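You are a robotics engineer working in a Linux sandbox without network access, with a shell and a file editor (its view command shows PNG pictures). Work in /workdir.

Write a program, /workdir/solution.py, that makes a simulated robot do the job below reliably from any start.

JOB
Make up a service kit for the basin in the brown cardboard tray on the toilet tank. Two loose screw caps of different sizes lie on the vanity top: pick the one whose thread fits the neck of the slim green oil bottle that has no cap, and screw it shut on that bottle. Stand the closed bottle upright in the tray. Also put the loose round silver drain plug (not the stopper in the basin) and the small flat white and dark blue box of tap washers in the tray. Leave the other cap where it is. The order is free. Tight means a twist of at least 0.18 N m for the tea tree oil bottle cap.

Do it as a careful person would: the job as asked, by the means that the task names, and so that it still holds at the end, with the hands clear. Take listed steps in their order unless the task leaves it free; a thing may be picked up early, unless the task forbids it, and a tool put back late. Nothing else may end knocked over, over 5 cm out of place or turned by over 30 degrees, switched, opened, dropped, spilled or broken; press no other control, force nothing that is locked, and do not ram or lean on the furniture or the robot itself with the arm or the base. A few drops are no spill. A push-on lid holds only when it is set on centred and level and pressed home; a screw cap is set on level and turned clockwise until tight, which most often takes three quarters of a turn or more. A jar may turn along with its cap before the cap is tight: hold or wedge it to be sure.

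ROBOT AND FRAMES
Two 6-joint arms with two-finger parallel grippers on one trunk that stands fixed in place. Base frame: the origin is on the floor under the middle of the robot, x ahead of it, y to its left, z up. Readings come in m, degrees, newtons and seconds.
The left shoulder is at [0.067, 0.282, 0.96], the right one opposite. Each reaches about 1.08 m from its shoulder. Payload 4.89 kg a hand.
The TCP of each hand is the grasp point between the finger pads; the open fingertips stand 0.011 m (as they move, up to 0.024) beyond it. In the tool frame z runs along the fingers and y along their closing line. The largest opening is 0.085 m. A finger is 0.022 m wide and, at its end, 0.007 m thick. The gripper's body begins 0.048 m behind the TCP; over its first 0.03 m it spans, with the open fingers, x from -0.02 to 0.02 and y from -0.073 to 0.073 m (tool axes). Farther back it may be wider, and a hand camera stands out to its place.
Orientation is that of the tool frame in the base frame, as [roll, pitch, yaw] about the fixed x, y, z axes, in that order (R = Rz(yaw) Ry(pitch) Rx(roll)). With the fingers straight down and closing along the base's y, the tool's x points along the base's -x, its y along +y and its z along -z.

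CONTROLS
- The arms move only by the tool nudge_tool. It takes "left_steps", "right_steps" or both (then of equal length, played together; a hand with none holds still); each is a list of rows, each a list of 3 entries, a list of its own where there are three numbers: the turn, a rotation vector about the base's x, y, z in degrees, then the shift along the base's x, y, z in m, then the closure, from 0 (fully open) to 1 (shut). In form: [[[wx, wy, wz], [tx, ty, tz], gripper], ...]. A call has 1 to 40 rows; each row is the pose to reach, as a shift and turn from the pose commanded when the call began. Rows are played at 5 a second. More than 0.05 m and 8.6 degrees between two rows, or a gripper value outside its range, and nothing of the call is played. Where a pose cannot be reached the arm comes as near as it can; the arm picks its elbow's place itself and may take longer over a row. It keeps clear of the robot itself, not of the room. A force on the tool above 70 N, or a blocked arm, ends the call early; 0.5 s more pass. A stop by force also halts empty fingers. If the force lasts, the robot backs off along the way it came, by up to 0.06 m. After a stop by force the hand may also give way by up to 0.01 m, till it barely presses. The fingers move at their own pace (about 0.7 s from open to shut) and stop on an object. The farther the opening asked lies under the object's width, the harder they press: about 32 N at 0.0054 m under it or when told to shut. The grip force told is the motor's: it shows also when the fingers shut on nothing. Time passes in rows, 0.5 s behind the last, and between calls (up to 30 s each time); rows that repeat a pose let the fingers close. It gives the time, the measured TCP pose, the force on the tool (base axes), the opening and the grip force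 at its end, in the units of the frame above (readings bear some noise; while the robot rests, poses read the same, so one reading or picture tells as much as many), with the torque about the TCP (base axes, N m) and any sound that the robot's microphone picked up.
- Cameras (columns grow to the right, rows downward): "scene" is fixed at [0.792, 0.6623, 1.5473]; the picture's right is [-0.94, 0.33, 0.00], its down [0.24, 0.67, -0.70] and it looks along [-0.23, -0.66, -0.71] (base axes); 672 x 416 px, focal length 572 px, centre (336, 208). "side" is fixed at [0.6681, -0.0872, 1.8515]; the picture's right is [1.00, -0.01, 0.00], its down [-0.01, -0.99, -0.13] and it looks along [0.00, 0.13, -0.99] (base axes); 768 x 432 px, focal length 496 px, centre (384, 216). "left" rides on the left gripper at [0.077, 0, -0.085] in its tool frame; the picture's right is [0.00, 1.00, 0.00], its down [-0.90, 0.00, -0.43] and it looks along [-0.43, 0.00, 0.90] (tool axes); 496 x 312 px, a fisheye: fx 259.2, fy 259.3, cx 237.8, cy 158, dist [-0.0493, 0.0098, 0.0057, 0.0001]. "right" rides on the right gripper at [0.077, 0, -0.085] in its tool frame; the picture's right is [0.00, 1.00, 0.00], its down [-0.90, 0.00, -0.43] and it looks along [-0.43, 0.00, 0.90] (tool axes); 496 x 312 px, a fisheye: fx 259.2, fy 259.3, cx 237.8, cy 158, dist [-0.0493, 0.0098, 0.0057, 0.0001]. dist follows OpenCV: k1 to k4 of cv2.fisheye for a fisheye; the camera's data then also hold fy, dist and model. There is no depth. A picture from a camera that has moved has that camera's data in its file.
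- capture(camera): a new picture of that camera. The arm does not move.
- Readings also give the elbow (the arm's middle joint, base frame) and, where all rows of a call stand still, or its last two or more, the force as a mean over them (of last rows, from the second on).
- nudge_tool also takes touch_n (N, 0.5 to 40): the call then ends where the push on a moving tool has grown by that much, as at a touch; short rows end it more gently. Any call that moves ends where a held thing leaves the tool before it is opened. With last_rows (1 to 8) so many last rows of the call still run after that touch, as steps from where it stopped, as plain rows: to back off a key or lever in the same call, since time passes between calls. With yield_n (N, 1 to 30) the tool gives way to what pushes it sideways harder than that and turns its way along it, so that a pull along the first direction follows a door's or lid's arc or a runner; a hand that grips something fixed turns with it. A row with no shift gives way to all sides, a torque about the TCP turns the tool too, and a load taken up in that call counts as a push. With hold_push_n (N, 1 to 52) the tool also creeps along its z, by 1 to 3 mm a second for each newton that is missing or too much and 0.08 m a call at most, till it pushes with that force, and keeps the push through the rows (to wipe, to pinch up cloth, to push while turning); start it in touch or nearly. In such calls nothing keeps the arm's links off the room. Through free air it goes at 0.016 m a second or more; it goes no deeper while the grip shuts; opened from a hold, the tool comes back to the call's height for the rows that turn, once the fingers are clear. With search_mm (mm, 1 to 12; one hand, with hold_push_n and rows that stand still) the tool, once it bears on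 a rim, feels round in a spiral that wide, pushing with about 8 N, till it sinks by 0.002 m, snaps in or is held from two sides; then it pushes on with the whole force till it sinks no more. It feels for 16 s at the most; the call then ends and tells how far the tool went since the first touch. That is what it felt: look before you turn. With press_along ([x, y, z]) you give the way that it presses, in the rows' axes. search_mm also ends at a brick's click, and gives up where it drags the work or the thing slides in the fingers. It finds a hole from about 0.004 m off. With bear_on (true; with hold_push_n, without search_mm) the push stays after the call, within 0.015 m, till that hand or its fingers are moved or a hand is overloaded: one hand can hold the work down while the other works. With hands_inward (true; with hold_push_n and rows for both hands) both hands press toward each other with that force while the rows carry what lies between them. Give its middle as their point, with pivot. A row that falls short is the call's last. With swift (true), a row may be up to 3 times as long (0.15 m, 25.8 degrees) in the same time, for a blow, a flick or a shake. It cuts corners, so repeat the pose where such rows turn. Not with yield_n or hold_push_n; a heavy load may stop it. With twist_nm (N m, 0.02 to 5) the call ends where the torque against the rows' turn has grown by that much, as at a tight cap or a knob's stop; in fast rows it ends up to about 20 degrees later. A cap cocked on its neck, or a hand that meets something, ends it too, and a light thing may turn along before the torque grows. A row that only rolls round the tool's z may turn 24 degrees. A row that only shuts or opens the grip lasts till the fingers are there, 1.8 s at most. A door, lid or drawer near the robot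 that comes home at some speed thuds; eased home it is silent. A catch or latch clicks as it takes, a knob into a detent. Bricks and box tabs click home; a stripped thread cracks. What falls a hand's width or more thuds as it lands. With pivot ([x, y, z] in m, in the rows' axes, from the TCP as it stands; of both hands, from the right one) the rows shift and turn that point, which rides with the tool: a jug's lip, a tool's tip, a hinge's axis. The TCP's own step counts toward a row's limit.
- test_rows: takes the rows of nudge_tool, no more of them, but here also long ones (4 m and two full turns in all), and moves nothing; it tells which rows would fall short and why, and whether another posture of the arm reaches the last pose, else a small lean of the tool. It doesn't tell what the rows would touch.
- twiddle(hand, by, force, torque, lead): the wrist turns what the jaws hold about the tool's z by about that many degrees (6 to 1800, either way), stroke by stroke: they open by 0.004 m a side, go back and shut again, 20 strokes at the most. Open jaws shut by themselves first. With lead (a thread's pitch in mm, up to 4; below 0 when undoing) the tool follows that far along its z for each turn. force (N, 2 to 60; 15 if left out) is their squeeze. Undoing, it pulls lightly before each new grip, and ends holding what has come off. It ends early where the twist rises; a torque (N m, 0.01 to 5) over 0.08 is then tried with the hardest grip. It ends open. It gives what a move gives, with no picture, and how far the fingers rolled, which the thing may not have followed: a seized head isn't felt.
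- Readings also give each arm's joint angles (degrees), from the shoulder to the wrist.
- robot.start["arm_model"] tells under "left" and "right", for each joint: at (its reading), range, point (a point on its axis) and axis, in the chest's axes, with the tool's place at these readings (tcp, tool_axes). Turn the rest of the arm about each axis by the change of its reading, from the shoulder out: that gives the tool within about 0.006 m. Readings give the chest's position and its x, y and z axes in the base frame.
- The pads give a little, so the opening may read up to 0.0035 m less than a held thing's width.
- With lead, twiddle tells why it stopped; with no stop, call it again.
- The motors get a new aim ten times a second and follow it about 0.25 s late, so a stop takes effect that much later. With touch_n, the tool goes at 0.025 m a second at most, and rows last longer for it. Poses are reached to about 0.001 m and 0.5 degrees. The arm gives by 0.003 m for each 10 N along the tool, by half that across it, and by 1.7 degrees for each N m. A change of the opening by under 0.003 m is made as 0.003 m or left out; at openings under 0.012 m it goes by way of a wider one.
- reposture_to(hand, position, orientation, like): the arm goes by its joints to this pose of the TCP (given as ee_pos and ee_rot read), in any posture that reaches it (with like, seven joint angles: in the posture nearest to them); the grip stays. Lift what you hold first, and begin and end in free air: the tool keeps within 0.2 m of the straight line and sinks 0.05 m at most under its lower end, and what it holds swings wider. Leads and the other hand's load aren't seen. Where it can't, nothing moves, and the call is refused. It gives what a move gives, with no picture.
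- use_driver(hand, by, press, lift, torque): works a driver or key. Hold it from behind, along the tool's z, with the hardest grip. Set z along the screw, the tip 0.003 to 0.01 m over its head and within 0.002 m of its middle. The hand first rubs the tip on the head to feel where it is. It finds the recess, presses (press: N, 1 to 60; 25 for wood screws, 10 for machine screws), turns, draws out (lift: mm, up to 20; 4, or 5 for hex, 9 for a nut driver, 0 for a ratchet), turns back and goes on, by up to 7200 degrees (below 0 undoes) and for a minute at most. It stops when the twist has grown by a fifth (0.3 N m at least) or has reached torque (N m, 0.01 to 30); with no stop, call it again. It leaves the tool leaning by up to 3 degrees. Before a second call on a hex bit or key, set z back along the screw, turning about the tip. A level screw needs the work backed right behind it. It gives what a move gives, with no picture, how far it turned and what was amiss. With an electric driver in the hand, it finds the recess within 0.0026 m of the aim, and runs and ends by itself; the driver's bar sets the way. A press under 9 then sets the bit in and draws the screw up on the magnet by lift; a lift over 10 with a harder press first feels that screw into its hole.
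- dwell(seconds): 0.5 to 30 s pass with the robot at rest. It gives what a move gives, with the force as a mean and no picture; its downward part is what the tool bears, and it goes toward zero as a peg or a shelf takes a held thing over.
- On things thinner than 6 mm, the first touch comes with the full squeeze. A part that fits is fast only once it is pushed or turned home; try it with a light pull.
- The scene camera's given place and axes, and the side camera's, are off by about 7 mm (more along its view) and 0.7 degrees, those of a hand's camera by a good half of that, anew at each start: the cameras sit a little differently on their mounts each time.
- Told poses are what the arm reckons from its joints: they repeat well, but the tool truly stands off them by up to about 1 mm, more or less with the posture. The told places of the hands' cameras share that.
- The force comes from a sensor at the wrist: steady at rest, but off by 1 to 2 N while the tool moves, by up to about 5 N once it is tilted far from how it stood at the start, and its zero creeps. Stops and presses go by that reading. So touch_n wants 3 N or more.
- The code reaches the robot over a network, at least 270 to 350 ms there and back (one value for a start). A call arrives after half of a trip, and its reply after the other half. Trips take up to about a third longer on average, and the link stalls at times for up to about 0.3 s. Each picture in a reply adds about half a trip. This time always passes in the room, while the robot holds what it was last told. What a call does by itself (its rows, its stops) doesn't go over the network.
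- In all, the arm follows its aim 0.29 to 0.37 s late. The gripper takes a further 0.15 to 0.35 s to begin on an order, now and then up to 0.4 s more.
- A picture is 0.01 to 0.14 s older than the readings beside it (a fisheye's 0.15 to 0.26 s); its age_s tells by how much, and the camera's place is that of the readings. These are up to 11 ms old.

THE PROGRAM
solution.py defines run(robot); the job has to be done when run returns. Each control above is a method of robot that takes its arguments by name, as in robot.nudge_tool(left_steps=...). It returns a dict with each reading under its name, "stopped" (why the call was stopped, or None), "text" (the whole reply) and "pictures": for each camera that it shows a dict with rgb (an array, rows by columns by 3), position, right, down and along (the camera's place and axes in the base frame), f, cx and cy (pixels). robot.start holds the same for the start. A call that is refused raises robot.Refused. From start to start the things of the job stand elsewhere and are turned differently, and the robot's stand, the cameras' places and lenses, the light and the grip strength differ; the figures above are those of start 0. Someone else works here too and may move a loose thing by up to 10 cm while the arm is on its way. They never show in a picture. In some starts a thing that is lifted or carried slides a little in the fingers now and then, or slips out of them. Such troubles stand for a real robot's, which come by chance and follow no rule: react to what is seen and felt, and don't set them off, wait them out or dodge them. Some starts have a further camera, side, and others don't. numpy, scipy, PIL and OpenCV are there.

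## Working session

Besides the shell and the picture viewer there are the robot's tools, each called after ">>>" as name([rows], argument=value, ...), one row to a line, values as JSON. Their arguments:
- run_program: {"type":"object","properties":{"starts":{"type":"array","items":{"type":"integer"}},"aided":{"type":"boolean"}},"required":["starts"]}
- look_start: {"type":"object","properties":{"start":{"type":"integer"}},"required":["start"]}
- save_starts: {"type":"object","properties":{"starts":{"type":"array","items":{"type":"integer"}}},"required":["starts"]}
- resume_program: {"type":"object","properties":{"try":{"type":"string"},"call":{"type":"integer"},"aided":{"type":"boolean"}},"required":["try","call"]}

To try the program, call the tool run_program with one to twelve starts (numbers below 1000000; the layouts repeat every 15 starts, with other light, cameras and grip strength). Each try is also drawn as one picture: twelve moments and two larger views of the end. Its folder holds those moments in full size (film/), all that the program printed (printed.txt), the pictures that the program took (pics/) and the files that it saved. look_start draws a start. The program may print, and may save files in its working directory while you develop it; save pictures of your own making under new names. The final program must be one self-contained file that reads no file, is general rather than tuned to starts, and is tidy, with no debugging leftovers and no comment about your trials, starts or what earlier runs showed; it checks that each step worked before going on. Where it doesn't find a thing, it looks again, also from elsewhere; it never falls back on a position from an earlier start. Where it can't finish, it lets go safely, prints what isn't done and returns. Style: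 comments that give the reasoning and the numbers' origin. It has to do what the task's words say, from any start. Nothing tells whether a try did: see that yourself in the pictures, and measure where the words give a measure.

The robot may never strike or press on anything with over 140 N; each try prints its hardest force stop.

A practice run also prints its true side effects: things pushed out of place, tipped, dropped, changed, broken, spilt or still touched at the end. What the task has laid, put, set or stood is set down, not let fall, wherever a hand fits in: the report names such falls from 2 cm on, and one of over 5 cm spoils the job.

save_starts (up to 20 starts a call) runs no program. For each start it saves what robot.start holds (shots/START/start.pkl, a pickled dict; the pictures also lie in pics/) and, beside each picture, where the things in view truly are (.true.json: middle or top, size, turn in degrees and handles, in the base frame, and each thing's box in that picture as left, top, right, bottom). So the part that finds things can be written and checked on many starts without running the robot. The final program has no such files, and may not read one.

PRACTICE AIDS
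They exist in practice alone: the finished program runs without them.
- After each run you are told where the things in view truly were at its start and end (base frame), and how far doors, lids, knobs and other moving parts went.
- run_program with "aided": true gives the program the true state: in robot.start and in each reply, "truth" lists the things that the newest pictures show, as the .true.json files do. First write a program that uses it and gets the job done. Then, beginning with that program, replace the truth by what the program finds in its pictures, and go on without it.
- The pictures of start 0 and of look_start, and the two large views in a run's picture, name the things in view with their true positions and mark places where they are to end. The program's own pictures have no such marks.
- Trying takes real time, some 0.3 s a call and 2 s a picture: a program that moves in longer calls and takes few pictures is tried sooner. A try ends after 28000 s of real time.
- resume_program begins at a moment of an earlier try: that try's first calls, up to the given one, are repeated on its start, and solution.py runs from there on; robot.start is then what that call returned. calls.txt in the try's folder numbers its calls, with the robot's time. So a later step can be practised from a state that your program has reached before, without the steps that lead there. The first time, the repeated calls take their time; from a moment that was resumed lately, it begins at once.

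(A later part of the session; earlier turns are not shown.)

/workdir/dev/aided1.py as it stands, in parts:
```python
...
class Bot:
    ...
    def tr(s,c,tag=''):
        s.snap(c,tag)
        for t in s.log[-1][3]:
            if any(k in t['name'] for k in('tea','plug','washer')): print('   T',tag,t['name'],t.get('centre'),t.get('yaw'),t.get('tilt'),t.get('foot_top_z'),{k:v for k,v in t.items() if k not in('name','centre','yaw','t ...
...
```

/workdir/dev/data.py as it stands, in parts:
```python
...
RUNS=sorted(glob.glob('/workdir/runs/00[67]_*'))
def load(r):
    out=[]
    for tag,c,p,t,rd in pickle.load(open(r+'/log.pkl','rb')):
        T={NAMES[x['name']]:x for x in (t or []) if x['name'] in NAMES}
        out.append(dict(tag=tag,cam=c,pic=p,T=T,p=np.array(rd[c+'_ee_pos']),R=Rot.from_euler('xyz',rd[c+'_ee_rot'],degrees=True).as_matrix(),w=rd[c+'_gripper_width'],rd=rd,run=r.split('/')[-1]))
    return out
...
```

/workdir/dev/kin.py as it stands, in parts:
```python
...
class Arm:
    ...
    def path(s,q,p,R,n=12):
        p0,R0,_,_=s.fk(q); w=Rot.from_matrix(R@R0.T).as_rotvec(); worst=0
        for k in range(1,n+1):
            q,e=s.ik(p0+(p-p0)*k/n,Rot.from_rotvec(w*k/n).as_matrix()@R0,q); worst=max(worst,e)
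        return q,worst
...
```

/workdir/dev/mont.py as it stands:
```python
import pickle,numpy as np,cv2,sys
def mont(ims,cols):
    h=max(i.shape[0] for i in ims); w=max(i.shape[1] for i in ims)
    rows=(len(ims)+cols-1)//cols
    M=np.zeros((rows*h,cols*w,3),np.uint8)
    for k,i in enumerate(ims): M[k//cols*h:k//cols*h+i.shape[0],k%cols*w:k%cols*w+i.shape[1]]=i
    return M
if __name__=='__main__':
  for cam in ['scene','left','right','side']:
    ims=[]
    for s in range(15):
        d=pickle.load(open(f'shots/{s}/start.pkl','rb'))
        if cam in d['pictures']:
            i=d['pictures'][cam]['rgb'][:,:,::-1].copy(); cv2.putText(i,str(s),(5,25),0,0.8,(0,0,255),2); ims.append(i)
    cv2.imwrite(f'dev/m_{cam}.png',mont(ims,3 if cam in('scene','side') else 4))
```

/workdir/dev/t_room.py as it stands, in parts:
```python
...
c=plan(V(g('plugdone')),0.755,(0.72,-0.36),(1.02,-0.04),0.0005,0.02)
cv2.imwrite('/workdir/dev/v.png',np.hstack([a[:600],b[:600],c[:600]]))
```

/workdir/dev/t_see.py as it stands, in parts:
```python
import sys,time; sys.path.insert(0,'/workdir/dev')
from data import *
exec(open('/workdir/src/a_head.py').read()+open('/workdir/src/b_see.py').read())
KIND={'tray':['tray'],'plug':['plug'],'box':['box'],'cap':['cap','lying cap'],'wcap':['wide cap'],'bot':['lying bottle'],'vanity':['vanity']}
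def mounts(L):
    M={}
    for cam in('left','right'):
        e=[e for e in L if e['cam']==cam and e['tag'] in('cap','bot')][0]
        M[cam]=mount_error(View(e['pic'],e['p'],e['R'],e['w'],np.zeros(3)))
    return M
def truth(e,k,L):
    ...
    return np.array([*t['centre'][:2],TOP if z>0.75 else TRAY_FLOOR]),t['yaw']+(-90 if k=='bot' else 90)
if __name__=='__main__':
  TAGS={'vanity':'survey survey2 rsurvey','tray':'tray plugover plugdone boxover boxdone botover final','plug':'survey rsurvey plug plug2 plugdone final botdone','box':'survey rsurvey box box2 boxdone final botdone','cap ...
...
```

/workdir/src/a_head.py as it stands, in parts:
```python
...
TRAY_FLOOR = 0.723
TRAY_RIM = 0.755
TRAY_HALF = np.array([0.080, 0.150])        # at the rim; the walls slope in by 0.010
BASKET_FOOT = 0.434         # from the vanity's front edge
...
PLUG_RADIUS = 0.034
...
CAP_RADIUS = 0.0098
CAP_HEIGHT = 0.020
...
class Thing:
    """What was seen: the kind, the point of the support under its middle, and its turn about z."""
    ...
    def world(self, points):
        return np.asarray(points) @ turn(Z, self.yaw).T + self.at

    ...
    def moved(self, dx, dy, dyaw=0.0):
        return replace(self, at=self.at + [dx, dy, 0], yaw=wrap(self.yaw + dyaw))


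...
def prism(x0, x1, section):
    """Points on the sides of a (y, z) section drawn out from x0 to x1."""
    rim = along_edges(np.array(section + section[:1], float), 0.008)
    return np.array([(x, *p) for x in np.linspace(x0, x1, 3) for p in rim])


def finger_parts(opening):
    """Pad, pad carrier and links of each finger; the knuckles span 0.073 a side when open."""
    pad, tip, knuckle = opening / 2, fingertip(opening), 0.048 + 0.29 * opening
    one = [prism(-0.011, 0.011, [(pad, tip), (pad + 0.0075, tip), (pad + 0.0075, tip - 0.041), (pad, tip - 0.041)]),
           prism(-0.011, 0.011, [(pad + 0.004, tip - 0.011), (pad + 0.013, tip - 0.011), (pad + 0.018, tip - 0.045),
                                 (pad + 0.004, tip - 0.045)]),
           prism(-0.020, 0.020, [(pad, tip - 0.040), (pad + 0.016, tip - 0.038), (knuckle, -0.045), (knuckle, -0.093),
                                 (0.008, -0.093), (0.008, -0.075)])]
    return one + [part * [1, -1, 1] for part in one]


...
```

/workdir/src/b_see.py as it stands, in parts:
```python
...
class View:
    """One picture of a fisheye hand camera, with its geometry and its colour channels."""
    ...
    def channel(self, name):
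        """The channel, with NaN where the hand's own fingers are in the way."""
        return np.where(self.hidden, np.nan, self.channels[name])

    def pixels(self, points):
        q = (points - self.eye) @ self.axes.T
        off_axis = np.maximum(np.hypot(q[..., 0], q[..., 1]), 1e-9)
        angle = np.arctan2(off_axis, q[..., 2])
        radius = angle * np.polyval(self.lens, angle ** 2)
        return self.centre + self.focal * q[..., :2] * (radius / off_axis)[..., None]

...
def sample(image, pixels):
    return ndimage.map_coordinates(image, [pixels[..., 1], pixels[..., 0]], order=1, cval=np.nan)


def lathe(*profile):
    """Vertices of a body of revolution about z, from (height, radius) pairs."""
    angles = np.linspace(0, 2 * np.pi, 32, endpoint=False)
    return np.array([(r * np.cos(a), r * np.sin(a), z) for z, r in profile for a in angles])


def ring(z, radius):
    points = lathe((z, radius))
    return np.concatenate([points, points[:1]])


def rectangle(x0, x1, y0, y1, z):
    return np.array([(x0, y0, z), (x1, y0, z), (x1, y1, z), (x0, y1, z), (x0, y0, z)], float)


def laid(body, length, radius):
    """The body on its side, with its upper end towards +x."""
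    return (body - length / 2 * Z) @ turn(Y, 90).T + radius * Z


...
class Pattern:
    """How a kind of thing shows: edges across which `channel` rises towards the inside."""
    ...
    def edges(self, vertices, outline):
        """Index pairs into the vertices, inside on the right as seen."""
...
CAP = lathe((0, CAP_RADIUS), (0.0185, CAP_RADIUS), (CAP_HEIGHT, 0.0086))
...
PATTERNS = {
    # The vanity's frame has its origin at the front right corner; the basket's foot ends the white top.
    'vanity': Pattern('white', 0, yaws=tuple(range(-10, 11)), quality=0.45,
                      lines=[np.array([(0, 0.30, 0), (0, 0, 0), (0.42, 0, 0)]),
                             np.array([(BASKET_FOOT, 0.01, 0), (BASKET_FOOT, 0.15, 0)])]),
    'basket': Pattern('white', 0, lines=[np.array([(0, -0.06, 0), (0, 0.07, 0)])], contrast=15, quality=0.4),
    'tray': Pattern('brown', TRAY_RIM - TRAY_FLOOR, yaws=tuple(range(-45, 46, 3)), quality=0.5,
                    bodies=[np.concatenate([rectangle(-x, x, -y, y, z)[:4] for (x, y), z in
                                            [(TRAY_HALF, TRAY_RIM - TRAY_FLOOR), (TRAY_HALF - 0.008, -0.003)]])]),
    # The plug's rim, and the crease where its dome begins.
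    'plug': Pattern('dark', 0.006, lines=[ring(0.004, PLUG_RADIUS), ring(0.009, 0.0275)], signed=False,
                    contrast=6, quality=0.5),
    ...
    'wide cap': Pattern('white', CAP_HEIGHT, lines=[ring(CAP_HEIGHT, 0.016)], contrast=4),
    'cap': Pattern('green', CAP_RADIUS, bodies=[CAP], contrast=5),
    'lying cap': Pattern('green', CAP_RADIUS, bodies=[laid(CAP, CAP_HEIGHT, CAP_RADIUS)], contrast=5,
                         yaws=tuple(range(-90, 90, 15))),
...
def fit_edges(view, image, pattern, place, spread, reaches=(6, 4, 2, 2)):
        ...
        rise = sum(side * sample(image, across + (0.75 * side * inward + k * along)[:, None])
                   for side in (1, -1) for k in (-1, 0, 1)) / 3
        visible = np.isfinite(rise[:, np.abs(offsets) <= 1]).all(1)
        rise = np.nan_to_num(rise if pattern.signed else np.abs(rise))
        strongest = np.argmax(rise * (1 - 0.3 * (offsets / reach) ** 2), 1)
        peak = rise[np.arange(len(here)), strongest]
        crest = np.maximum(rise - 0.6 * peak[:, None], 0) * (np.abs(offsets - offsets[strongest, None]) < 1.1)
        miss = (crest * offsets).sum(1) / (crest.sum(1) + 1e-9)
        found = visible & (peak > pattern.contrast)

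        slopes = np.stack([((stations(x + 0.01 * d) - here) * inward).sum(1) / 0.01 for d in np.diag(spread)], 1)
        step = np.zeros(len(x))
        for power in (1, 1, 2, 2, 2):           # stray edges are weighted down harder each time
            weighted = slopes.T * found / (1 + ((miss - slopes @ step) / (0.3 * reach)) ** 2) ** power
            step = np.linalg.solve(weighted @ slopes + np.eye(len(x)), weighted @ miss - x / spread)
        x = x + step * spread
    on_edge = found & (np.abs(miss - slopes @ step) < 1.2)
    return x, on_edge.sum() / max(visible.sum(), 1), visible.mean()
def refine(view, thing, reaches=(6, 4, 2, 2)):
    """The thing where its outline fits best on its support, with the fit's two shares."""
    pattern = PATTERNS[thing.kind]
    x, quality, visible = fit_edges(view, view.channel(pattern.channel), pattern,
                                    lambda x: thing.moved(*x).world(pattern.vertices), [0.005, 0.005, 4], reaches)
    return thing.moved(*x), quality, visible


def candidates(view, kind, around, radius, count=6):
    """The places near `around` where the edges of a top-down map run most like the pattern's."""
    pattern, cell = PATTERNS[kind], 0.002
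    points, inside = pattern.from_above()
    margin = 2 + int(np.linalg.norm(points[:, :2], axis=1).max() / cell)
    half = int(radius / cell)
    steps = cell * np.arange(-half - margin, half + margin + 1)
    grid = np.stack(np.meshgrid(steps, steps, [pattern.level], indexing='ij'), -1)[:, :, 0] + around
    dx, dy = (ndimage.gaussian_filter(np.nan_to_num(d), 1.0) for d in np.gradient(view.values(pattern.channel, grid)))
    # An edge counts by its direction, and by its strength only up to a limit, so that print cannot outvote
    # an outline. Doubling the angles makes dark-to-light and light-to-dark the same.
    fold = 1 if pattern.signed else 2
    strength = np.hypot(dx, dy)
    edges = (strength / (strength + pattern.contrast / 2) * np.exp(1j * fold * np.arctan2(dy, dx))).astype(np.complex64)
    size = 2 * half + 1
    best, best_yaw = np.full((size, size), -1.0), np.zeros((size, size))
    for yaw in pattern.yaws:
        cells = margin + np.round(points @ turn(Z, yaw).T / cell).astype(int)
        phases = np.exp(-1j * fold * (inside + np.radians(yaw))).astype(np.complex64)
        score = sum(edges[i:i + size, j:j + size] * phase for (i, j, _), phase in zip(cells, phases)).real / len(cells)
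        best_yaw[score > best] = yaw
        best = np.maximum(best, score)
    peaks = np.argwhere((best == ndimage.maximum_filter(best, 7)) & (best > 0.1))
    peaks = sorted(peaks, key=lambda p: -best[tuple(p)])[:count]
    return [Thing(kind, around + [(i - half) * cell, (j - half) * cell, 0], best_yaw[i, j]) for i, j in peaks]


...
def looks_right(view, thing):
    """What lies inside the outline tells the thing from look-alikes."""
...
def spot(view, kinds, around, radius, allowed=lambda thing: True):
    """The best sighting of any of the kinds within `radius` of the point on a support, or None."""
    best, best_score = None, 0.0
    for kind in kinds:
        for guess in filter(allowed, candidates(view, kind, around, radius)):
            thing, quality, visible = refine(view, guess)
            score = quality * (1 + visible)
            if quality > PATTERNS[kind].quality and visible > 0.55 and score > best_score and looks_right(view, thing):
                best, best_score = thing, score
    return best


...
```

```bash
cd /workdir; python dev/t_see.py box,cap,wcap,bot 2>&1 | tail -30
```

```text
  arrmean = um.true_divide(arrmean, div, out=arrmean,
numpy/_core/_methods.py:211: RuntimeWarning: invalid value encountered in divide
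  ret = um.true_divide(
box survey 11 mean [-0.5  -1.32  0.04  1.    1.  ] sd [2.32 1.75 0.46] minq [0.98 1.  ] t0.2 []
box rsurvey 11 mean [ 0.08 -1.17 -0.14  0.98  1.  ] sd [1.5  1.65 0.64] minq [0.89 1.  ] t0.2 []
box box 12 mean [ 0.14 -0.29 -0.17  0.99  1.  ] sd [0.85 0.77 0.4 ] minq [0.95 1.  ] t0.2 []
box box2 11 mean [ 0.18 -0.49 -0.16  1.    1.  ] sd [0.63 0.72 0.42] minq [0.96 1.  ] t0.3 [('start13', 11, ('box', [0.013, 0.013, 0.0]), 0.13, 0.39, False)]
box boxdone 9 mean [-0.03  0.02 -0.02  0.85  1.  ] sd [1.07 1.15 0.56] minq [0.7 1. ] t0.2 [('start0', 15, None, 0.55, 1.0, True), ('start2', 15, None, 0.53, 1.0, True)]
box final 11 mean [ 0.01 -0.86 -0.12  0.92  1.  ] sd [1.34 1.77 0.49] minq [0.81 1.  ] t0.2 []
box botdone 11 mean [-0.02 -0.67  0.07  0.82  1.  ] sd [0.85 1.15 0.55] minq [0.63 1.  ] t0.2 []
cap survey 0 mean [nan nan nan nan nan] sd [nan nan nan] minq  t0.1 [('start0', 0, None, 0.52, 1.0, True), ('start10', 0, None, 0.48, 1.0, True), ('start3', 0, None, 0.27, 1.0, True), ('start1', 0, None, 0.26, 1.0, True), ('start11', 0, None, 0.56, 1.0, True), ('start13', 0, None, 0.29, 1.0, True), ('start2', 0, None, 0.23, 1.0, True), ('start4', 0, None, 0.46, 1.0, True), ('start5', 0, None, 0.47, 1.0, True), ('start7', 0, None, 0.56, 1.0, True), ('start8', 0, None, 0.58, 1.0, True)]
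cap rsurvey 5 mean [-0.71 -0.41  0.    0.79  1.  ] sd [0.54 1.42 0.  ] minq [0.61 1.  ] t0.1 [('start10', 4, None, 0.48, 1.0, True), ('start3', 4, None, 0.44, 1.0, True), ('start1', 4, None, 0.35, 1.0, True), ('start2', 4, None, 0.0, 0.7, True), ('start5', 4, None, 0.28, 1.0, True), ('start8', 4, None, 0.57, 1.0, True)]
cap survey2 0 mean [nan nan nan nan nan] sd [nan nan nan] minq  t0.1 [('start0', 16, None, 0.33, 1.0, True), ('start10', 19, None, 0.49, 1.0, True), ('start10', 23, None, 0.41, 1.0, True), ('start3', 16, None, 0.21, 1.0, True), ('start1', 16, None, 0.49, 1.0, True), ('start11', 16, None, 0.6, 1.0, True), ('start13', 16, None, 0.33, 1.0, True), ('start2', 16, None, 0.2, 1.0, True), ('start4', 23, None, 0.47, 1.0, True), ('start5', 16, None, 0.44, 1.0, True), ('start7', 16, None, 0.57, 1.0, True), ('start8', 16, None, 0.59, 1.0, True)]
cap bot 0 mean [nan nan nan nan nan] sd [nan nan nan] minq  t0.1 [('start0', 17, None, 0.32, 1.0, True), ('start10', 20, None, 0.25, 1.0, True), ('start10', 24, None, 0.2, 1.0, True), ('start3', 17, None, 0.21, 1.0, True), ('start1', 17, None, 0.1, 1.0, True), ('start11', 17, None, 0.41, 1.0, True), ('start13', 17, None, 0.14, 1.0, True), ('start2', 17, None, 0.22, 1.0, True), ('start4', 24, None, 0.55, 1.0, True), ('start5', 17, None, 0.25, 1.0, True), ('start7', 17, None, 0.39, 1.0, True), ('start8', 17, None, 0.48, 1.0, True)]
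cap bot2 0 mean [nan nan nan nan nan] sd [nan nan nan] minq  t0.1 [('start0', 18, None, 0.25, 1.0, True), ('start10', 21, None, 0.24, 1.0, True), ('start10', 25, None, 0.25, 1.0, True), ('start3', 18, None, 0.06, 1.0, True), ('start1', 18, None, 0.07, 1.0, True), ('start11', 18, None, 0.5, 1.0, True), ('start13', 18, None, 0.09, 1.0, True), ('start2', 18, None, 0.12, 1.0, True), ('start4', 25, None, 0.43, 1.0, True), ('start5', 18, None, 0.19, 1.0, True), ('start7', 18, None, 0.3, 1.0, True), ('start8', 18, None, 0.4, 1.0, True)]
cap cap0 0 mean [nan nan nan nan nan] sd [nan nan nan] minq  t0.1 [('start0', 21, None, 0.51, 1.0, True), ('start10', 28, None, 0.45, 1.0, True), ('start3', 21, None, 0.48, 1.0, True), ('start1', 21, None, 0.36, 1.0, True), ('start11', 21, None, 0.56, 1.0, True), ('start13', 21, None, 0.58, 1.0, True), ('start2', 21, None, 0.2, 1.0, True), ('start4', 28, None, 0.56, 1.0, True), ('start5', 21, None, 0.52, 1.0, True), ('start7', 21, None, 0.52, 1.0, True), ('start8', 21, None, 0.51, 1.0, True)]
cap cap 0 mean [nan nan nan nan nan] sd [nan nan nan] minq  t0.1 [('start0', 22, None, 0.04, 1.0, True), ('start10', 29, None, 0.0, 1.0, True), ('start3', 22, None, 0.05, 1.0, True), ('start1', 22, None, 0.24, 1.0, True), ('start11', 22, None, 0.31, 1.0, True), ('start13', 22, None, 0.39, 1.0, True), ('start2', 22, None, 0.0, 1.0, True), ('start4', 29, None, 0.15, 1.0, True), ('start5', 22, None, 0.12, 1.0, True), ('start7', 22, None, 0.11, 1.0, True), ('start8', 22, None, 0.14, 1.0, True)]
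cap cap2 0 mean [nan nan nan nan nan] sd [nan nan nan] minq  t0.1 [('start0', 23, None, 0.0, 1.0, True), ('start10', 30, None, 0.0, 1.0, True), ('start3', 23, None, 0.11, 1.0, True), ('start1', 23, None, 0.1, 1.0, True), ('start11', 23, None, 0.19, 1.0, True), ('start13', 23, None, 0.32, 1.0, True), ('start2', 23, None, 0.0, 1.0, True), ('start4', 30, None, 0.06, 1.0, False), ('start5', 23, None, 0.12, 1.0, True), ('start7', 23, None, 0.02, 1.0, True), ('start8', 23, None, 0.08, 1.0, True)]
wcap survey 11 mean [-1.2  -1.33  0.    0.94  1.  ] sd [1.16 1.63 0.  ] minq [0.78 1.  ] t0.0 []
wcap rsurvey 11 mean [-0.58  0.1   0.    0.96  1.  ] sd [1.1  1.79 0.  ] minq [0.82 1.  ] t0.0 []
wcap survey2 12 mean [-0.73 -1.01  0.    0.89  1.  ] sd [1.05 1.12 0.  ] minq [0.75 1.  ] t0.0 []
wcap bot 10 mean [-0.58 -0.94  0.    0.66  1.  ] sd [0.7  0.78 0.  ] minq [0.62 1.  ] t0.1 [('start10', 20, None, 0.57, 1.0, True), ('start3', 17, None, 0.53, 1.0, True)]
wcap cap0 11 mean [ 0.39 -1.04  0.    0.88  1.  ] sd [1.39 1.12 0.  ] minq [0.77 1.  ] t0.0 []
bot survey 11 mean [-0.61 -1.38 -0.07  0.87  1.  ] sd [1.46 1.15 0.32] minq [0.84 1.  ] t0.2 []
bot rsurvey 11 mean [-0.71  0.03 -0.16  0.87  0.97] sd [0.94 1.46 0.35] minq [0.84 0.73] t0.2 []
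bot survey2 12 mean [ 0.13 -1.07 -0.01  0.87  1.  ] sd [1.41 0.97 0.37] minq [0.83 1.  ] t0.3 []
bot bot 12 mean [ 0.14 -0.33  0.1   0.8   1.  ] sd [0.69 0.42 0.17] minq [0.72 1.  ] t0.3 []
bot bot2 11 mean [ 0.21 -0.12  0.13  0.71  1.  ] sd [0.72 0.45 0.26] minq [0.6 1. ] t0.3 []
bot cal0 11 mean [ 0.55 -0.63 -0.07  0.75  1.  ] sd [1.28 0.68 0.24] minq [0.65 1.  ] t0.3 []
bot cal1 11 mean [ 0.05 -0.39 -0.01  0.72  0.75] sd [1.07 0.82 0.3 ] minq [0.53 0.67] t0.3 []
```

```bash
cd /workdir; cat > dev/t_show.py <<'E'
import sys,time; sys.path.insert(0,'/workdir/dev')
from t_see import *
from mont import mont
def over(im,v,th,col,sc):
    pat=PATTERNS[th.kind]; P=th.world(pat.vertices); E=pat.edges(P,v.silhouette)
    for a,b in E:
        pts=v.pixels(np.linspace(P[a],P[b],max(2,int(np.linalg.norm(P[a]-P[b])/0.003))))
        for p in pts: cv2.circle(im,tuple(np.round((p+.5)*sc-.5).astype(int).tolist()),1,col,-1)
if __name__=='__main__':
  ims=[]
  for a in sys.argv[1:]:
    s,n,k=a.split(':'); r=[r for r in RUNS if r.endswith('start'+s)][-1]; L=load(r); e=L[int(n)]; v=View(e['pic'],e['p'],e['R'],e['w'],mounts(L)[e['cam']]); tr=truth(e,k,L)
    sc=2; im=cv2.resize(e['pic']['rgb'][...,::-1],None,fx=sc,fy=sc,interpolation=cv2.INTER_CUBIC)
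    c,_=cv2.findContours(cv2.resize(v.hidden.astype(np.uint8),None,fx=sc,fy=sc),cv2.RETR_EXTERNAL,cv2.CHAIN_APPROX_NONE); cv2.drawContours(im,c,-1,(255,128,0),1)
    for kind in KIND[k]:
      for g in candidates(v,kind,tr[0]+[0.021,-0.013,0],0.15):
        t,q,vis=refine(v,g); print(a,kind,np.round(1000*(g.at-tr[0])[:2]),g.yaw,'->',np.round(1000*(t.at-tr[0])[:2]),round(t.yaw),round(q,2),round(vis,2),looks_right(v,t))
    th=spot(v,KIND[k],tr[0]+[0.021,-0.013,0],0.15)
    over(im,v,Thing(KIND[k][0],*tr),(0,255,255),sc)
    if th: over(im,v,th,(0,0,255),sc)
    ims.append(im)
  cv2.imwrite('/workdir/dev/v.png',mont(ims,2))
E
python dev/t_show.py 4:0:vanity 1:0:plug 11:9:plug 11:3:tray
```

```text
4:0:vanity vanity [-1.  1.] 0.0 -> [-0. -1.] 0 0.97 1.0 True
4:0:vanity vanity [-21.   1.] 0.0 -> [-22.  -2.] 0 0.97 1.0 True
4:0:vanity vanity [-1. 91.] 0.0 -> [-1. 90.] 0 0.67 1.0 True
4:0:vanity vanity [-45.   1.] 0.0 -> [-46.  -2.] 0 0.74 0.67 True
4:0:vanity vanity [-23.  91.] 0.0 -> [-23.  90.] 0 0.65 1.0 True
4:0:vanity vanity [-85.  -5.] 1.0 -> [-86.  -2.] 0 0.82 0.56 True
1:0:plug plug [-1. -9.] 0.0 -> [ 1. -8.] 0 0.56 1.0 True
1:0:plug plug [131. -87.] 0.0 -> [126. -84.] 0 0.55 1.0 True
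1:0:plug plug [133. -55.] 0.0 -> [126. -52.] 0 0.62 1.0 True
1:0:plug plug [-99. -69.] 0.0 -> [-101.  -74.] 0 0.27 1.0 True
1:0:plug plug [137.  13.] 0.0 -> [142.  12.] 0 0.29 1.0 False
1:0:plug plug [121.   9.] 0.0 -> [120.   7.] 0 0.4 1.0 False
11:9:plug plug [-3. -5.] 0.0 -> [-3. -4.] 0 0.43 1.0 True
11:9:plug plug [  57. -121.] 0.0 -> [  67. -130.] 0 0.21 1.0 False
11:9:plug plug [-43. -51.] 0.0 -> [-45. -47.] 1 0.37 1.0 False
11:9:plug plug [-53. -51.] 0.0 -> [-49. -46.] 0 0.32 1.0 False
11:9:plug plug [-53. -43.] 0.0 -> [-51. -43.] 0 0.3 1.0 False
11:9:plug plug [  73. -161.] 0.0 -> [  73. -152.] 1 0.36 1.0 False
11:3:tray tray [-5.  1.] 0.0 -> [-6.  1.] 0 0.68 0.88 True
11:3:tray tray [ -5. -15.] 0.0 -> [ -6. -15.] 0 0.48 0.88 True
11:3:tray tray [-5. 35.] 0.0 -> [-6. 33.] 0 0.35 0.9 True
11:3:tray tray [-5. 23.] 0.0 -> [-6. 18.] 0 0.38 0.9 True
11:3:tray tray [11.  1.] 0.0 -> [-0.  1.] 0 0.73 0.88 True
11:3:tray tray [ -5. -69.] 0.0 -> [ -7. -67.] 0 0.34 0.88 True
```

View /workdir/dev/v.png

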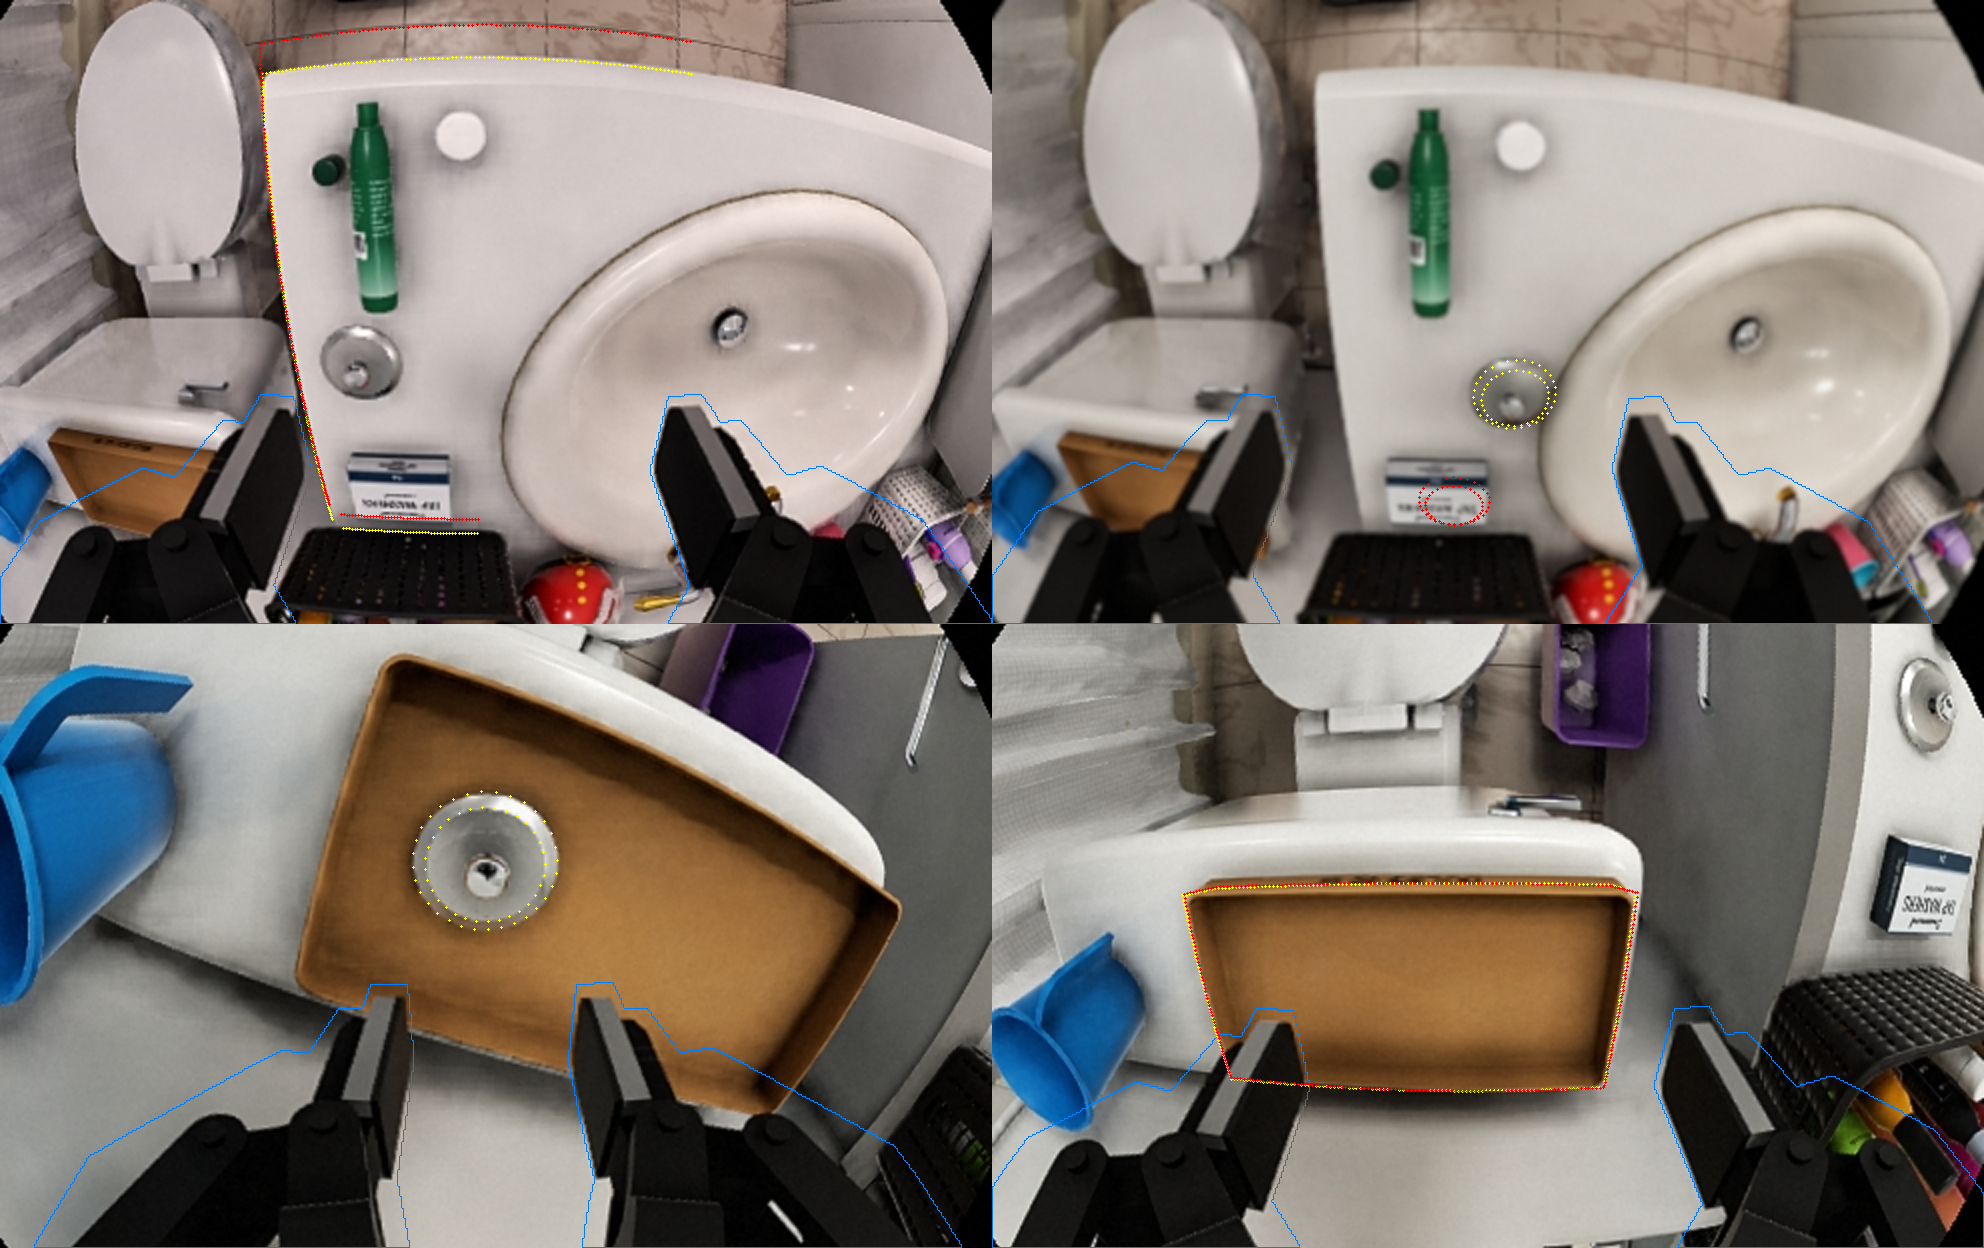

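```bash
cd /workdir; cat > dev/t_plug.py <<'E'
import sys,time; sys.path.insert(0,'/workdir/dev')
from t_see import *
D={r:load(r) for r in RUNS if '006_start2' not in r}; MM={r:mounts(L) for r,L in D.items()}
# radial gradient as function of ring radius and height, averaged on views
rs=np.arange(0.018,0.038,0.0005); zs=np.arange(0,0.016,0.001)
for tags in (('plug','plug2','rsurvey'),('plugdone','botdone','botdown')):
  acc=np.zeros((len(zs),len(rs)));n=0
  for r,L in D.items():
    for e in L:
        if e['tag'] in tags:
            tr=truth(e,'plug',L)
            if tr is None: continue
            v=View(e['pic'],e['p'],e['R'],e['w'],MM[r][e['cam']]); im=v.channel('dark'); n+=1
            for i,z in enumerate(zs):
                for j,rr in enumerate(rs):
                    g=np.abs(sample(im,v.pixels(tr[0]+lathe((z,rr+0.0005))))-sample(im,v.pixels(tr[0]+lathe((z,rr-0.0005))))); acc[i,j]+=np.nanmean(np.minimum(g,20))
  acc/=n; print('r  ',' '.join('%2d'%(r*1000) if k%2==0 else '  ' for k,r in enumerate(rs)))
  for z,a in zip(zs,acc): print('%2d '%(z*1000),' '.join('%2d'%x for x in a))
E
python dev/t_plug.py
```

```text
r   18    19    20    21    22    23    24    25    26    27    28    29    30    31    32    33    34    35    36    37   
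 0   3  3  3  3  3  3  3  3  4  4  4  5  5  6  6  6  6  5  5  4  4  4  4  5  5  6  7  8  8  8  8  8  9  8  8  8  8  8  8  7
 1   3  3  3  3  3  3  3  3  3  4  4  4  5  5  6  6  6  6  5  5  5  4  5  5  5  6  7  8  8  8  7  8 10 10  9  9  9  9  8  7
 2   3  3  3  3  3  3  3  3  3  3  4  4  4  5  6  6  7  6  6  5  5  5  5  5  5  6  6  7  7  7  8  9 11 11 10 10  9  8  7  6
 3   3  3  3  3  3  3  3  3  3  3  3  3  4  5  5  6  7  7  6  6  6  5  5  6  6  6  6  6  6  7  8 10 12 12 11 10  8  7  6  5
 4   3  3  3  3  3  3  3  3  3  3  3  3  3  4  5  6  7  8  8  7  6  6  6  6  6  5  4  5  6  8  9 11 13 13 12  9  7  5  4  4
 5   3  3  3  3  3  3  3  3  3  3  3  3  3  3  4  6  7  8  9  8  7  7  6  6  5  4  4  4  6  8 11 12 13 12 11  8  6  5  4  4
 6   3  3  3  3  3  3  3  3  2  3  3  3  3  3  4  6  7  9 10 10  8  7  6  5  4  4  4  5  7  9 12 13 12 11  9  7  5  4  4  4
 7   3  4  3  3  3  3  3  2  2  2  2  2  3  3  4  5  7  9 11 11  9  7  5  4  4  4  5  6  8 10 12 12 11  9  7  6  5  5  5  4
 8   4  3  3  3  3  3  3  2  2  2  2  2  2  3  4  5  8 11 12 12 10  6  5  4  4  5  6  7  8 10 11 11  9  7  6  6  6  5  5  5
 9   4  3  3  3  3  3  3  2  2  2  2  2  3  3  4  5  8 11 13 12  9  6  5  5  5  6  7  8  8  9  9  8  8  7  6  6  6  5  5  5
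10   3  3  3  3  3  3  2  2  2  2  2  3  3  3  4  6  9 11 12 10  8  7  6  6  6  7  8  8  8  7  7  7  7  7  6  6  6  6  5  5
11   3  3  3  3  2  2  2  2  2  2  2  3  3  4  6  8  9 10 10  9  8  8  7  7  7  8  7  7  6  6  6  6  6  6  6  6  6  6  5  5
12   3  3  3  3  2  2  2  2  2  2  3  3  4  5  7  8  8  8  8  9  9  9  9  8  8  7  6  6  5  5  5  5  6  6  6  6  6  6  5  5
13   3  3  3  2  2  2  2  2  3  3  3  4  5  7  7  7  7  7  8  9 10 10 10  9  7  6  6  5  5  5  5  5  5  6  6  6  6  6  5  5
14   3  3  3  2  2  2  2  3  3  3  4  5  6  7  7  7  6  7  8  9 10 10 10  8  7  6  5  5  4  4  4  5  5  5  6  6  6  6  5  5
15   3  2  2  2  2  3  3  3  4  4  5  6  6  7  6  6  7  7  8  9 10 10  9  8  7  5  5  4  4  4  4  4  4  5  5  6  6  6  5  5
r   18    19    20    21    22    23    24    25    26    27    28    29    30    31    32    33    34    35    36    37   
 0   4  4  4  4  3  3  3  3  3  3  3  4  4  5  6  6  7  7  7  6  6  6  6  7  8  9  9 10 10 10 10  9  9  8  7  6  5  4  4  4
 1   4  4  4  4  3  3  3  3  2  2  3  3  4  5  6  6  7  7  7  7  6  7  7  7  8  8  8  9  9  9 10 10  9  8  7  6  5  4  4  4
 2   4  4  4  3  3  3  3  2  2  2  2  3  3  4  5  6  7  8  8  7  7  7  8  8  8  8  7  7  8  9 10 10 10  9  7  6  5  4  4  4
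 3   4  4  4  3  3  3  2  2  2  2  2  2  3  4  5  6  7  8  8  8  8  8  8  8  7  6  6  6  7  9 10 11 10  9  7  6  5  4  4  4
 4   4  4  3  3  3  3  2  2  2  2  2  2  3  4  5  6  8  9  9  9 10  9  9  7  6  5  5  6  7  8 10 11 10  9  7  6  5  4  4  4
 5   4  4  3  3  3  2  2  2  2  2  2  2  3  3  4  6  8  9 10 11 11 10  8  7  5  5  5  5  6  8 10 11 11  9  7  6  5  5  4  4
 6   4  3  3  3  3  2  2  2  2  2  2  2  3  3  4  6  8  9 11 12 12 10  8  6  4  4  4  5  6  8 10 11 11  9  7  6  5  5  4  4
 7   4  3  3  3  3  2  2  2  2  2  2  2  2  3  4  5  8 11 13 13 12  9  7  5  4  4  4  5  6  8 10 11 10  9  8  6  5  5  4  4
 8   4  3  3  3  3  2  2  2  2  2  2  2  3  3  4  5  8 12 13 13 11  9  6  5  4  4  4  5  6  8 10 10 10  9  8  7  6  5  4  4
 9   3  3  3  3  2  2  2  2  2  2  2  2  3  3  4  6  9 12 13 12 10  8  6  5  4  4  4  5  6  8  9 10 10  9  8  7  6  5  4  4
10   3  3  3  3  2  2  2  2  2  2  2  2  3  3  5  7 10 12 12 11  9  7  6  5  4  4  4  5  6  7  8  9  9  9  8  7  6  5  5  4
11   3  3  3  3  2  2  2  2  2  2  2  3  3  4  6  8  9 11 11 10  9  7  6  5  4  4  4  5  6  7  8  9  9  9  8  7  6  6  5  4
12   3  3  3  3  2  2  2  2  2  2  3  3  4  5  7  8  9  9  9  9  8  7  6  5  5  4  5  5  6  6  7  8  9  9  8  8  7  6  5  4
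13   3  3  3  3  3  2  2  2  2  3  3  4  5  6  7  8  8  8  8  8  8  7  7  6  5  5  5  5  6  6  7  8  8  8  8  8  7  6  5  5
14   3  3  3  3  3  3  3  3  3  3  4  5  6  7  7  7  7  7  7  7  7  7  7  6  6  5  5  5  5  6  6  7  8  8  8  8  7  6  6  5
15   3  3  3  3  3  3  3  3  3  4  4  5  6  7  7  7  6  6  6  7  7  7  7  6  6  6  5  5  5  5  6  7  7  8  8  8  7  6  6  5
```

```bash
cd /workdir; python - <<'E'
import re
s=open('src/a_head.py').read()
s=s.replace("""           prism(-0.020, 0.020, [(pad, tip - 0.040), (pad + 0.016, tip - 0.038), (knuckle, -0.045), (knuckle, -0.093),
                                 (0.008, -0.093), (0.008, -0.075)])]""",
"""           prism(-0.019, 0.019, [(pad + 0.001, tip - 0.042), (pad + 0.015, tip - 0.040), (0.020, -0.093), (0.006, -0.093)]),
           prism(-0.010, 0.010, [(pad + 0.010, tip - 0.045), (knuckle, -0.045), (knuckle, -0.093), (0.030, -0.093)])]""")
s=s.replace('"""Pad, pad carrier and links of each finger;','"""Pad, pad carrier, inner and outer link of each finger;')
s=s.replace("TRAY_HALF = np.array([0.080, 0.150])        # at the rim; the walls slope in by 0.010","TRAY_HALF = np.array([0.080, 0.150])")
open('src/a_head.py','w').write(s)
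s=open('src/b_see.py').read()
s=s.replace("""    'vanity': Pattern('white', 0, yaws=tuple(range(-10, 11)), quality=0.45,""","""    'vanity': Pattern('white', 0, yaws=tuple(range(-10, 11)), contrast=20,""")
s=s.replace("""                    bodies=[np.concatenate([rectangle(-x, x, -y, y, z)[:4] for (x, y), z in
                                            [(TRAY_HALF, TRAY_RIM - TRAY_FLOOR), (TRAY_HALF - 0.008, -0.003)]])]),""",
"""                    bodies=[np.concatenate([rectangle(-TRAY_HALF[0], TRAY_HALF[0], -TRAY_HALF[1], TRAY_HALF[1], z)[:4]
                                            for z in (-0.003, TRAY_RIM - TRAY_FLOOR)])]),""")
s=s.replace("lines=[ring(0.004, PLUG_RADIUS), ring(0.009, 0.0275)]","lines=[ring(0.005, PLUG_RADIUS), ring(0.0085, 0.027)]")
s=s.replace("'cap': Pattern('green', CAP_RADIUS, bodies=[CAP], contrast=5),","'cap': Pattern('dark', CAP_RADIUS, bodies=[CAP], contrast=15),")
s=s.replace("'lying cap': Pattern('green', CAP_RADIUS, bodies=[laid(CAP, CAP_HEIGHT, CAP_RADIUS)], contrast=5,","'lying cap': Pattern('dark', CAP_RADIUS, bodies=[laid(CAP, CAP_HEIGHT, CAP_RADIUS)], contrast=15,")
s=s.replace("""        found = visible & (peak > pattern.contrast)
""","""        edge = here + miss[:, None] * inward
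        slant = np.nan_to_num(sample(image, edge + 0.75 * along) - sample(image, edge - 0.75 * along))
        found = visible & (peak > np.maximum(pattern.contrast, 1.5 * np.abs(slant)))
""")
s=s.replace("strength / (strength + pattern.contrast / 2)","strength / (strength + pattern.contrast)")
s=s.replace("""    peaks = np.argwhere((best == ndimage.maximum_filter(best, 7)) & (best > 0.1))
    peaks = sorted(peaks, key=lambda p: -best[tuple(p)])[:count]
    return [Thing(kind, around + [(i - half) * cell, (j - half) * cell, 0], best_yaw[i, j]) for i, j in peaks]""",
"""    peaks = np.argwhere((best == ndimage.maximum_filter(best, 7)) & (best > 0.08))
    return [(Thing(kind, around + [(i - half) * cell, (j - half) * cell, 0], best_yaw[i, j]), best[i, j])
            for i, j in sorted(peaks, key=lambda p: -best[tuple(p)])]""")
s=s.replace("def candidates(view, kind, around, radius, count=6):","def candidates(view, kind, around, radius):")
s=s.replace('''run most like the pattern's."""''','''run most like the pattern's, best first."""''')
s=s.replace("""        for guess in filter(allowed, candidates(view, kind, around, radius)):
            thing, quality, visible = refine(view, guess)
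            score = quality * (1 + visible)
""","""        for guess, likeness in [c for c in candidates(view, kind, around, radius) if allowed(c[0])][:6]:
            # Unsigned edges can catch on their neighbours, so those fits also start from a little aside.
            nudges = [(0, 0)] if PATTERNS[kind].signed else [(0, 0), (0.005, 0), (-0.005, 0), (0, 0.005), (0, -0.005)]
            thing, quality, visible = max((refine(view, guess.moved(*d)) for d in nudges), key=lambda fit: fit[1])
            score = quality * (1 + visible) + likeness
""")
open('src/b_see.py','w').write(s)
s=open('dev/t_show.py').read()
s=s.replace("for g in candidates(v,kind,tr[0]+[0.021,-0.013,0],0.15):","for g,sc_ in candidates(v,kind,tr[0]+[0.021,-0.013,0],0.15)[:5]:").replace("g.yaw,'->'","g.yaw,round(sc_,2),'->'")
open('dev/t_show.py','w').write(s)
E
(python dev/t_see.py vanity,tray,plug 2>&1 | grep -v -i "warn\|ret =\|arrmean\|print(" | cut -c1-420 > /tmp/a.txt &  python dev/t_see.py box,cap,wcap,bot 2>&1 | grep -v -i "warn\|ret =\|arrmean\|print(" | cut -c1-420 >/tmp/b.txt; wait); sleep 3; cat /tmp/a.txt /tmp/b.txt
```

```text
vanity survey 11 mean [ 0.12 -1.93 -0.01  0.94  0.93] sd [2.04 1.55 0.28] minq [0.84 0.63] t0.3 []
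vanity survey2 11 mean [ 0.48 -1.81 -0.03  0.95  0.94] sd [1.81 1.24 0.28] minq [0.89 0.59] t0.3 [('start2', 16, None, 0.98, 0.44, True)]
vanity rsurvey 11 mean [ 2.97 -0.64 -0.17  0.95  0.88] sd [1.13 1.73 0.34] minq [0.84 0.69] t0.3 []
tray tray 11 mean [ 1.18 -0.05 -0.08  0.88  0.85] sd [0.98 1.58 0.36] minq [0.64 0.79] t0.3 []
tray plugover 11 mean [-0.21  0.19  0.01  0.85  0.82] sd [0.63 0.62 0.35] minq [0.76 0.77] t0.3 []
tray plugdone 11 mean [-0.44 -0.2  -0.01  0.91  0.87] sd [0.6  0.79 0.35] minq [0.81 0.85] t0.3 []
tray boxover 0 mean [nan nan nan nan nan] sd [nan nan nan] minq  t0.3 [('start0', 14, None, 0.72, 0.42, True), ('start10', 17, None, 0.93, 0.43, True), ('start3', 14, None, 0.94, 0.42, True), ('start1', 14, None, 0.94, 0.46, True), ('start11', 14, None, 0.93, 0.48, True), ('start13', 14, None, 0.94, 0.46, True), ('start2', 14, None, 0.9, 0.45, True), ('start4', 21, None, 0.95, 0.47, True), ('start5', 14, None, 0.94, 
tray boxdone 11 mean [-0.72  0.11 -0.13  0.95  0.62] sd [1.15 0.9  0.39] minq [0.91 0.6 ] t0.3 []
tray botover 11 mean [-0.76  0.01 -0.06  0.91  0.96] sd [0.82 1.36 0.35] minq [0.78 0.94] t0.3 []
tray final 11 mean [ 0.91 -0.07 -0.05  0.82  0.85] sd [1.1  1.61 0.4 ] minq [0.69 0.8 ] t0.3 []
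plug survey 11 mean [-1.65 -1.66  0.    0.74  1.  ] sd [1.49 2.72 0.  ] minq [0.55 1.  ] t0.3 []
plug rsurvey 11 mean [-0.84 -0.85  0.    0.83  1.  ] sd [1.06 1.86 0.  ] minq [0.76 1.  ] t0.3 []
plug plug 13 mean [-0.01 -0.29  0.    0.89  1.  ] sd [0.58 0.68 0.  ] minq [0.79 1.  ] t0.4 []
plug plug2 13 mean [ 0.04 -0.15  0.    0.82  0.94] sd [0.67 0.66 0.  ] minq [0.72 0.89] t0.4 []
plug plugdone 11 mean [ 0.13 -0.38  0.    0.92  1.  ] sd [0.56 0.95 0.  ] minq [0.89 1.  ] t0.4 []
plug final 11 mean [-0.76 -0.79  0.    0.78  1.  ] sd [1.17 1.53 0.  ] minq [0.72 1.  ] t0.3 []
plug botdone 11 mean [-0.38 -0.68  0.    0.89  1.  ] sd [0.93 1.25 0.  ] minq [0.84 1.  ] t0.3 []
box survey 11 mean [-0.49 -1.29  0.05  0.98  1.  ] sd [2.35 1.77 0.47] minq [0.97 1.  ] t0.2 []
box rsurvey 11 mean [ 0.09 -1.24 -0.16  0.97  1.  ] sd [1.5  1.56 0.64] minq [0.87 1.  ] t0.2 []
box box 12 mean [ 0.14 -0.31 -0.17  0.97  1.  ] sd [0.86 0.77 0.41] minq [0.92 1.  ] t0.3 []
box box2 11 mean [ 0.18 -0.49 -0.17  0.98  1.  ] sd [0.63 0.72 0.41] minq [0.93 1.  ] t0.3 [('start13', 11, ('box', [0.013, 0.013, 0.0]), 0.07, 0.57, False)]
box boxdone 9 mean [-0.04  0.01 -0.03  0.84  1.  ] sd [1.07 1.15 0.56] minq [0.7 1. ] t0.2 [('start0', 15, None, 0.54, 1.0, True), ('start2', 15, None, 0.53, 1.0, True)]
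box final 11 mean [ 0.02 -0.65 -0.11  0.91  1.  ] sd [1.33 1.42 0.49] minq [0.81 1.  ] t0.2 []
box botdone 11 mean [-0.02 -0.65  0.07  0.8   1.  ] sd [0.86 1.16 0.57] minq [0.62 1.  ] t0.2 []
cap survey 11 mean [-0.56 -1.13  0.    0.96  1.  ] sd [1.45 1.28 0.  ] minq [0.85 1.  ] t0.1 []
cap rsurvey 10 mean [-0.5  -0.06  0.    0.97  1.  ] sd [0.84 1.47 0.  ] minq [0.83 1.  ] t0.1 [('start2', 4, None, 0.96, 0.68, False)]
cap survey2 12 mean [-0.14 -0.65  0.    0.94  1.  ] sd [1.16 0.98 0.  ] minq [0.83 1.  ] t0.1 []
cap bot 12 mean [ 0.05 -0.31  0.    0.87  1.  ] sd [0.62 0.38 0.  ] minq [0.79 1.  ] t0.1 []
cap bot2 12 mean [ 0.08 -0.27  0.    0.87  1.  ] sd [0.47 0.29 0.  ] minq [0.79 1.  ] t0.1 []
cap cap0 11 mean [ 0.45 -0.46  0.    1.    1.  ] sd [0.85 0.84 0.  ] minq [1. 1.] t0.1 []
cap cap 11 mean [0.23 0.08 0.   1.   1.  ] sd [0.26 0.44 0.  ] minq [0.97 1.  ] t0.1 []
cap cap2 10 mean [0.21 0.26 0.   0.98 1.  ] sd [0.27 0.55 0.  ] minq [0.97 1.  ] t0.1 [('start4', 30, None, 1.0, 1.0, False)]
wcap survey 11 mean [-1.19 -1.34  0.    0.94  1.  ] sd [1.16 1.61 0.  ] minq [0.78 1.  ] t0.1 []
wcap rsurvey 11 mean [-0.58  0.1   0.    0.96  1.  ] sd [1.1  1.79 0.  ] minq [0.82 1.  ] t0.1 []
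wcap survey2 12 mean [-0.73 -1.01  0.    0.89  1.  ] sd [1.05 1.11 0.  ] minq [0.75 1.  ] t0.1 []
wcap bot 9 mean [-0.4  -0.9   0.    0.67  1.  ] sd [0.47 0.8  0.  ] minq [0.62 1.  ] t0.1 [('start10', 20, None, 0.57, 1.0, True), ('start3', 17, None, 0.53, 1.0, True), ('start8', 17, None, 0.59, 1.0, True)]
wcap cap0 11 mean [ 0.37 -1.05  0.    0.89  1.  ] sd [1.38 1.13 0.  ] minq [0.77 1.  ] t0.1 []
bot survey 11 mean [-0.74 -1.38 -0.06  0.82  1.  ] sd [1.46 1.16 0.35] minq [0.75 1.  ] t0.2 []
bot rsurvey 11 mean [-0.66  0.03 -0.17  0.84  0.97] sd [0.91 1.46 0.34] minq [0.82 0.73] t0.3 []
bot survey2 12 mean [ 0.13 -1.08 -0.    0.83  1.  ] sd [1.4  0.97 0.37] minq [0.8 1. ] t0.2 []
bot bot 12 mean [ 0.13 -0.33  0.09  0.79  1.  ] sd [0.69 0.42 0.17] minq [0.71 1.  ] t0.3 []
bot bot2 11 mean [ 0.1  -0.11  0.14  0.71  1.  ] sd [0.66 0.46 0.25] minq [0.59 1.  ] t0.3 []
bot cal0 11 mean [ 0.85 -0.65 -0.07  0.74  1.  ] sd [1.57 0.67 0.23] minq [0.61 1.  ] t0.3 []
bot cal1 11 mean [ 0.07 -0.39 -0.02  0.71  0.75] sd [1.04 0.81 0.3 ] minq [0.53 0.67] t0.3 []
```

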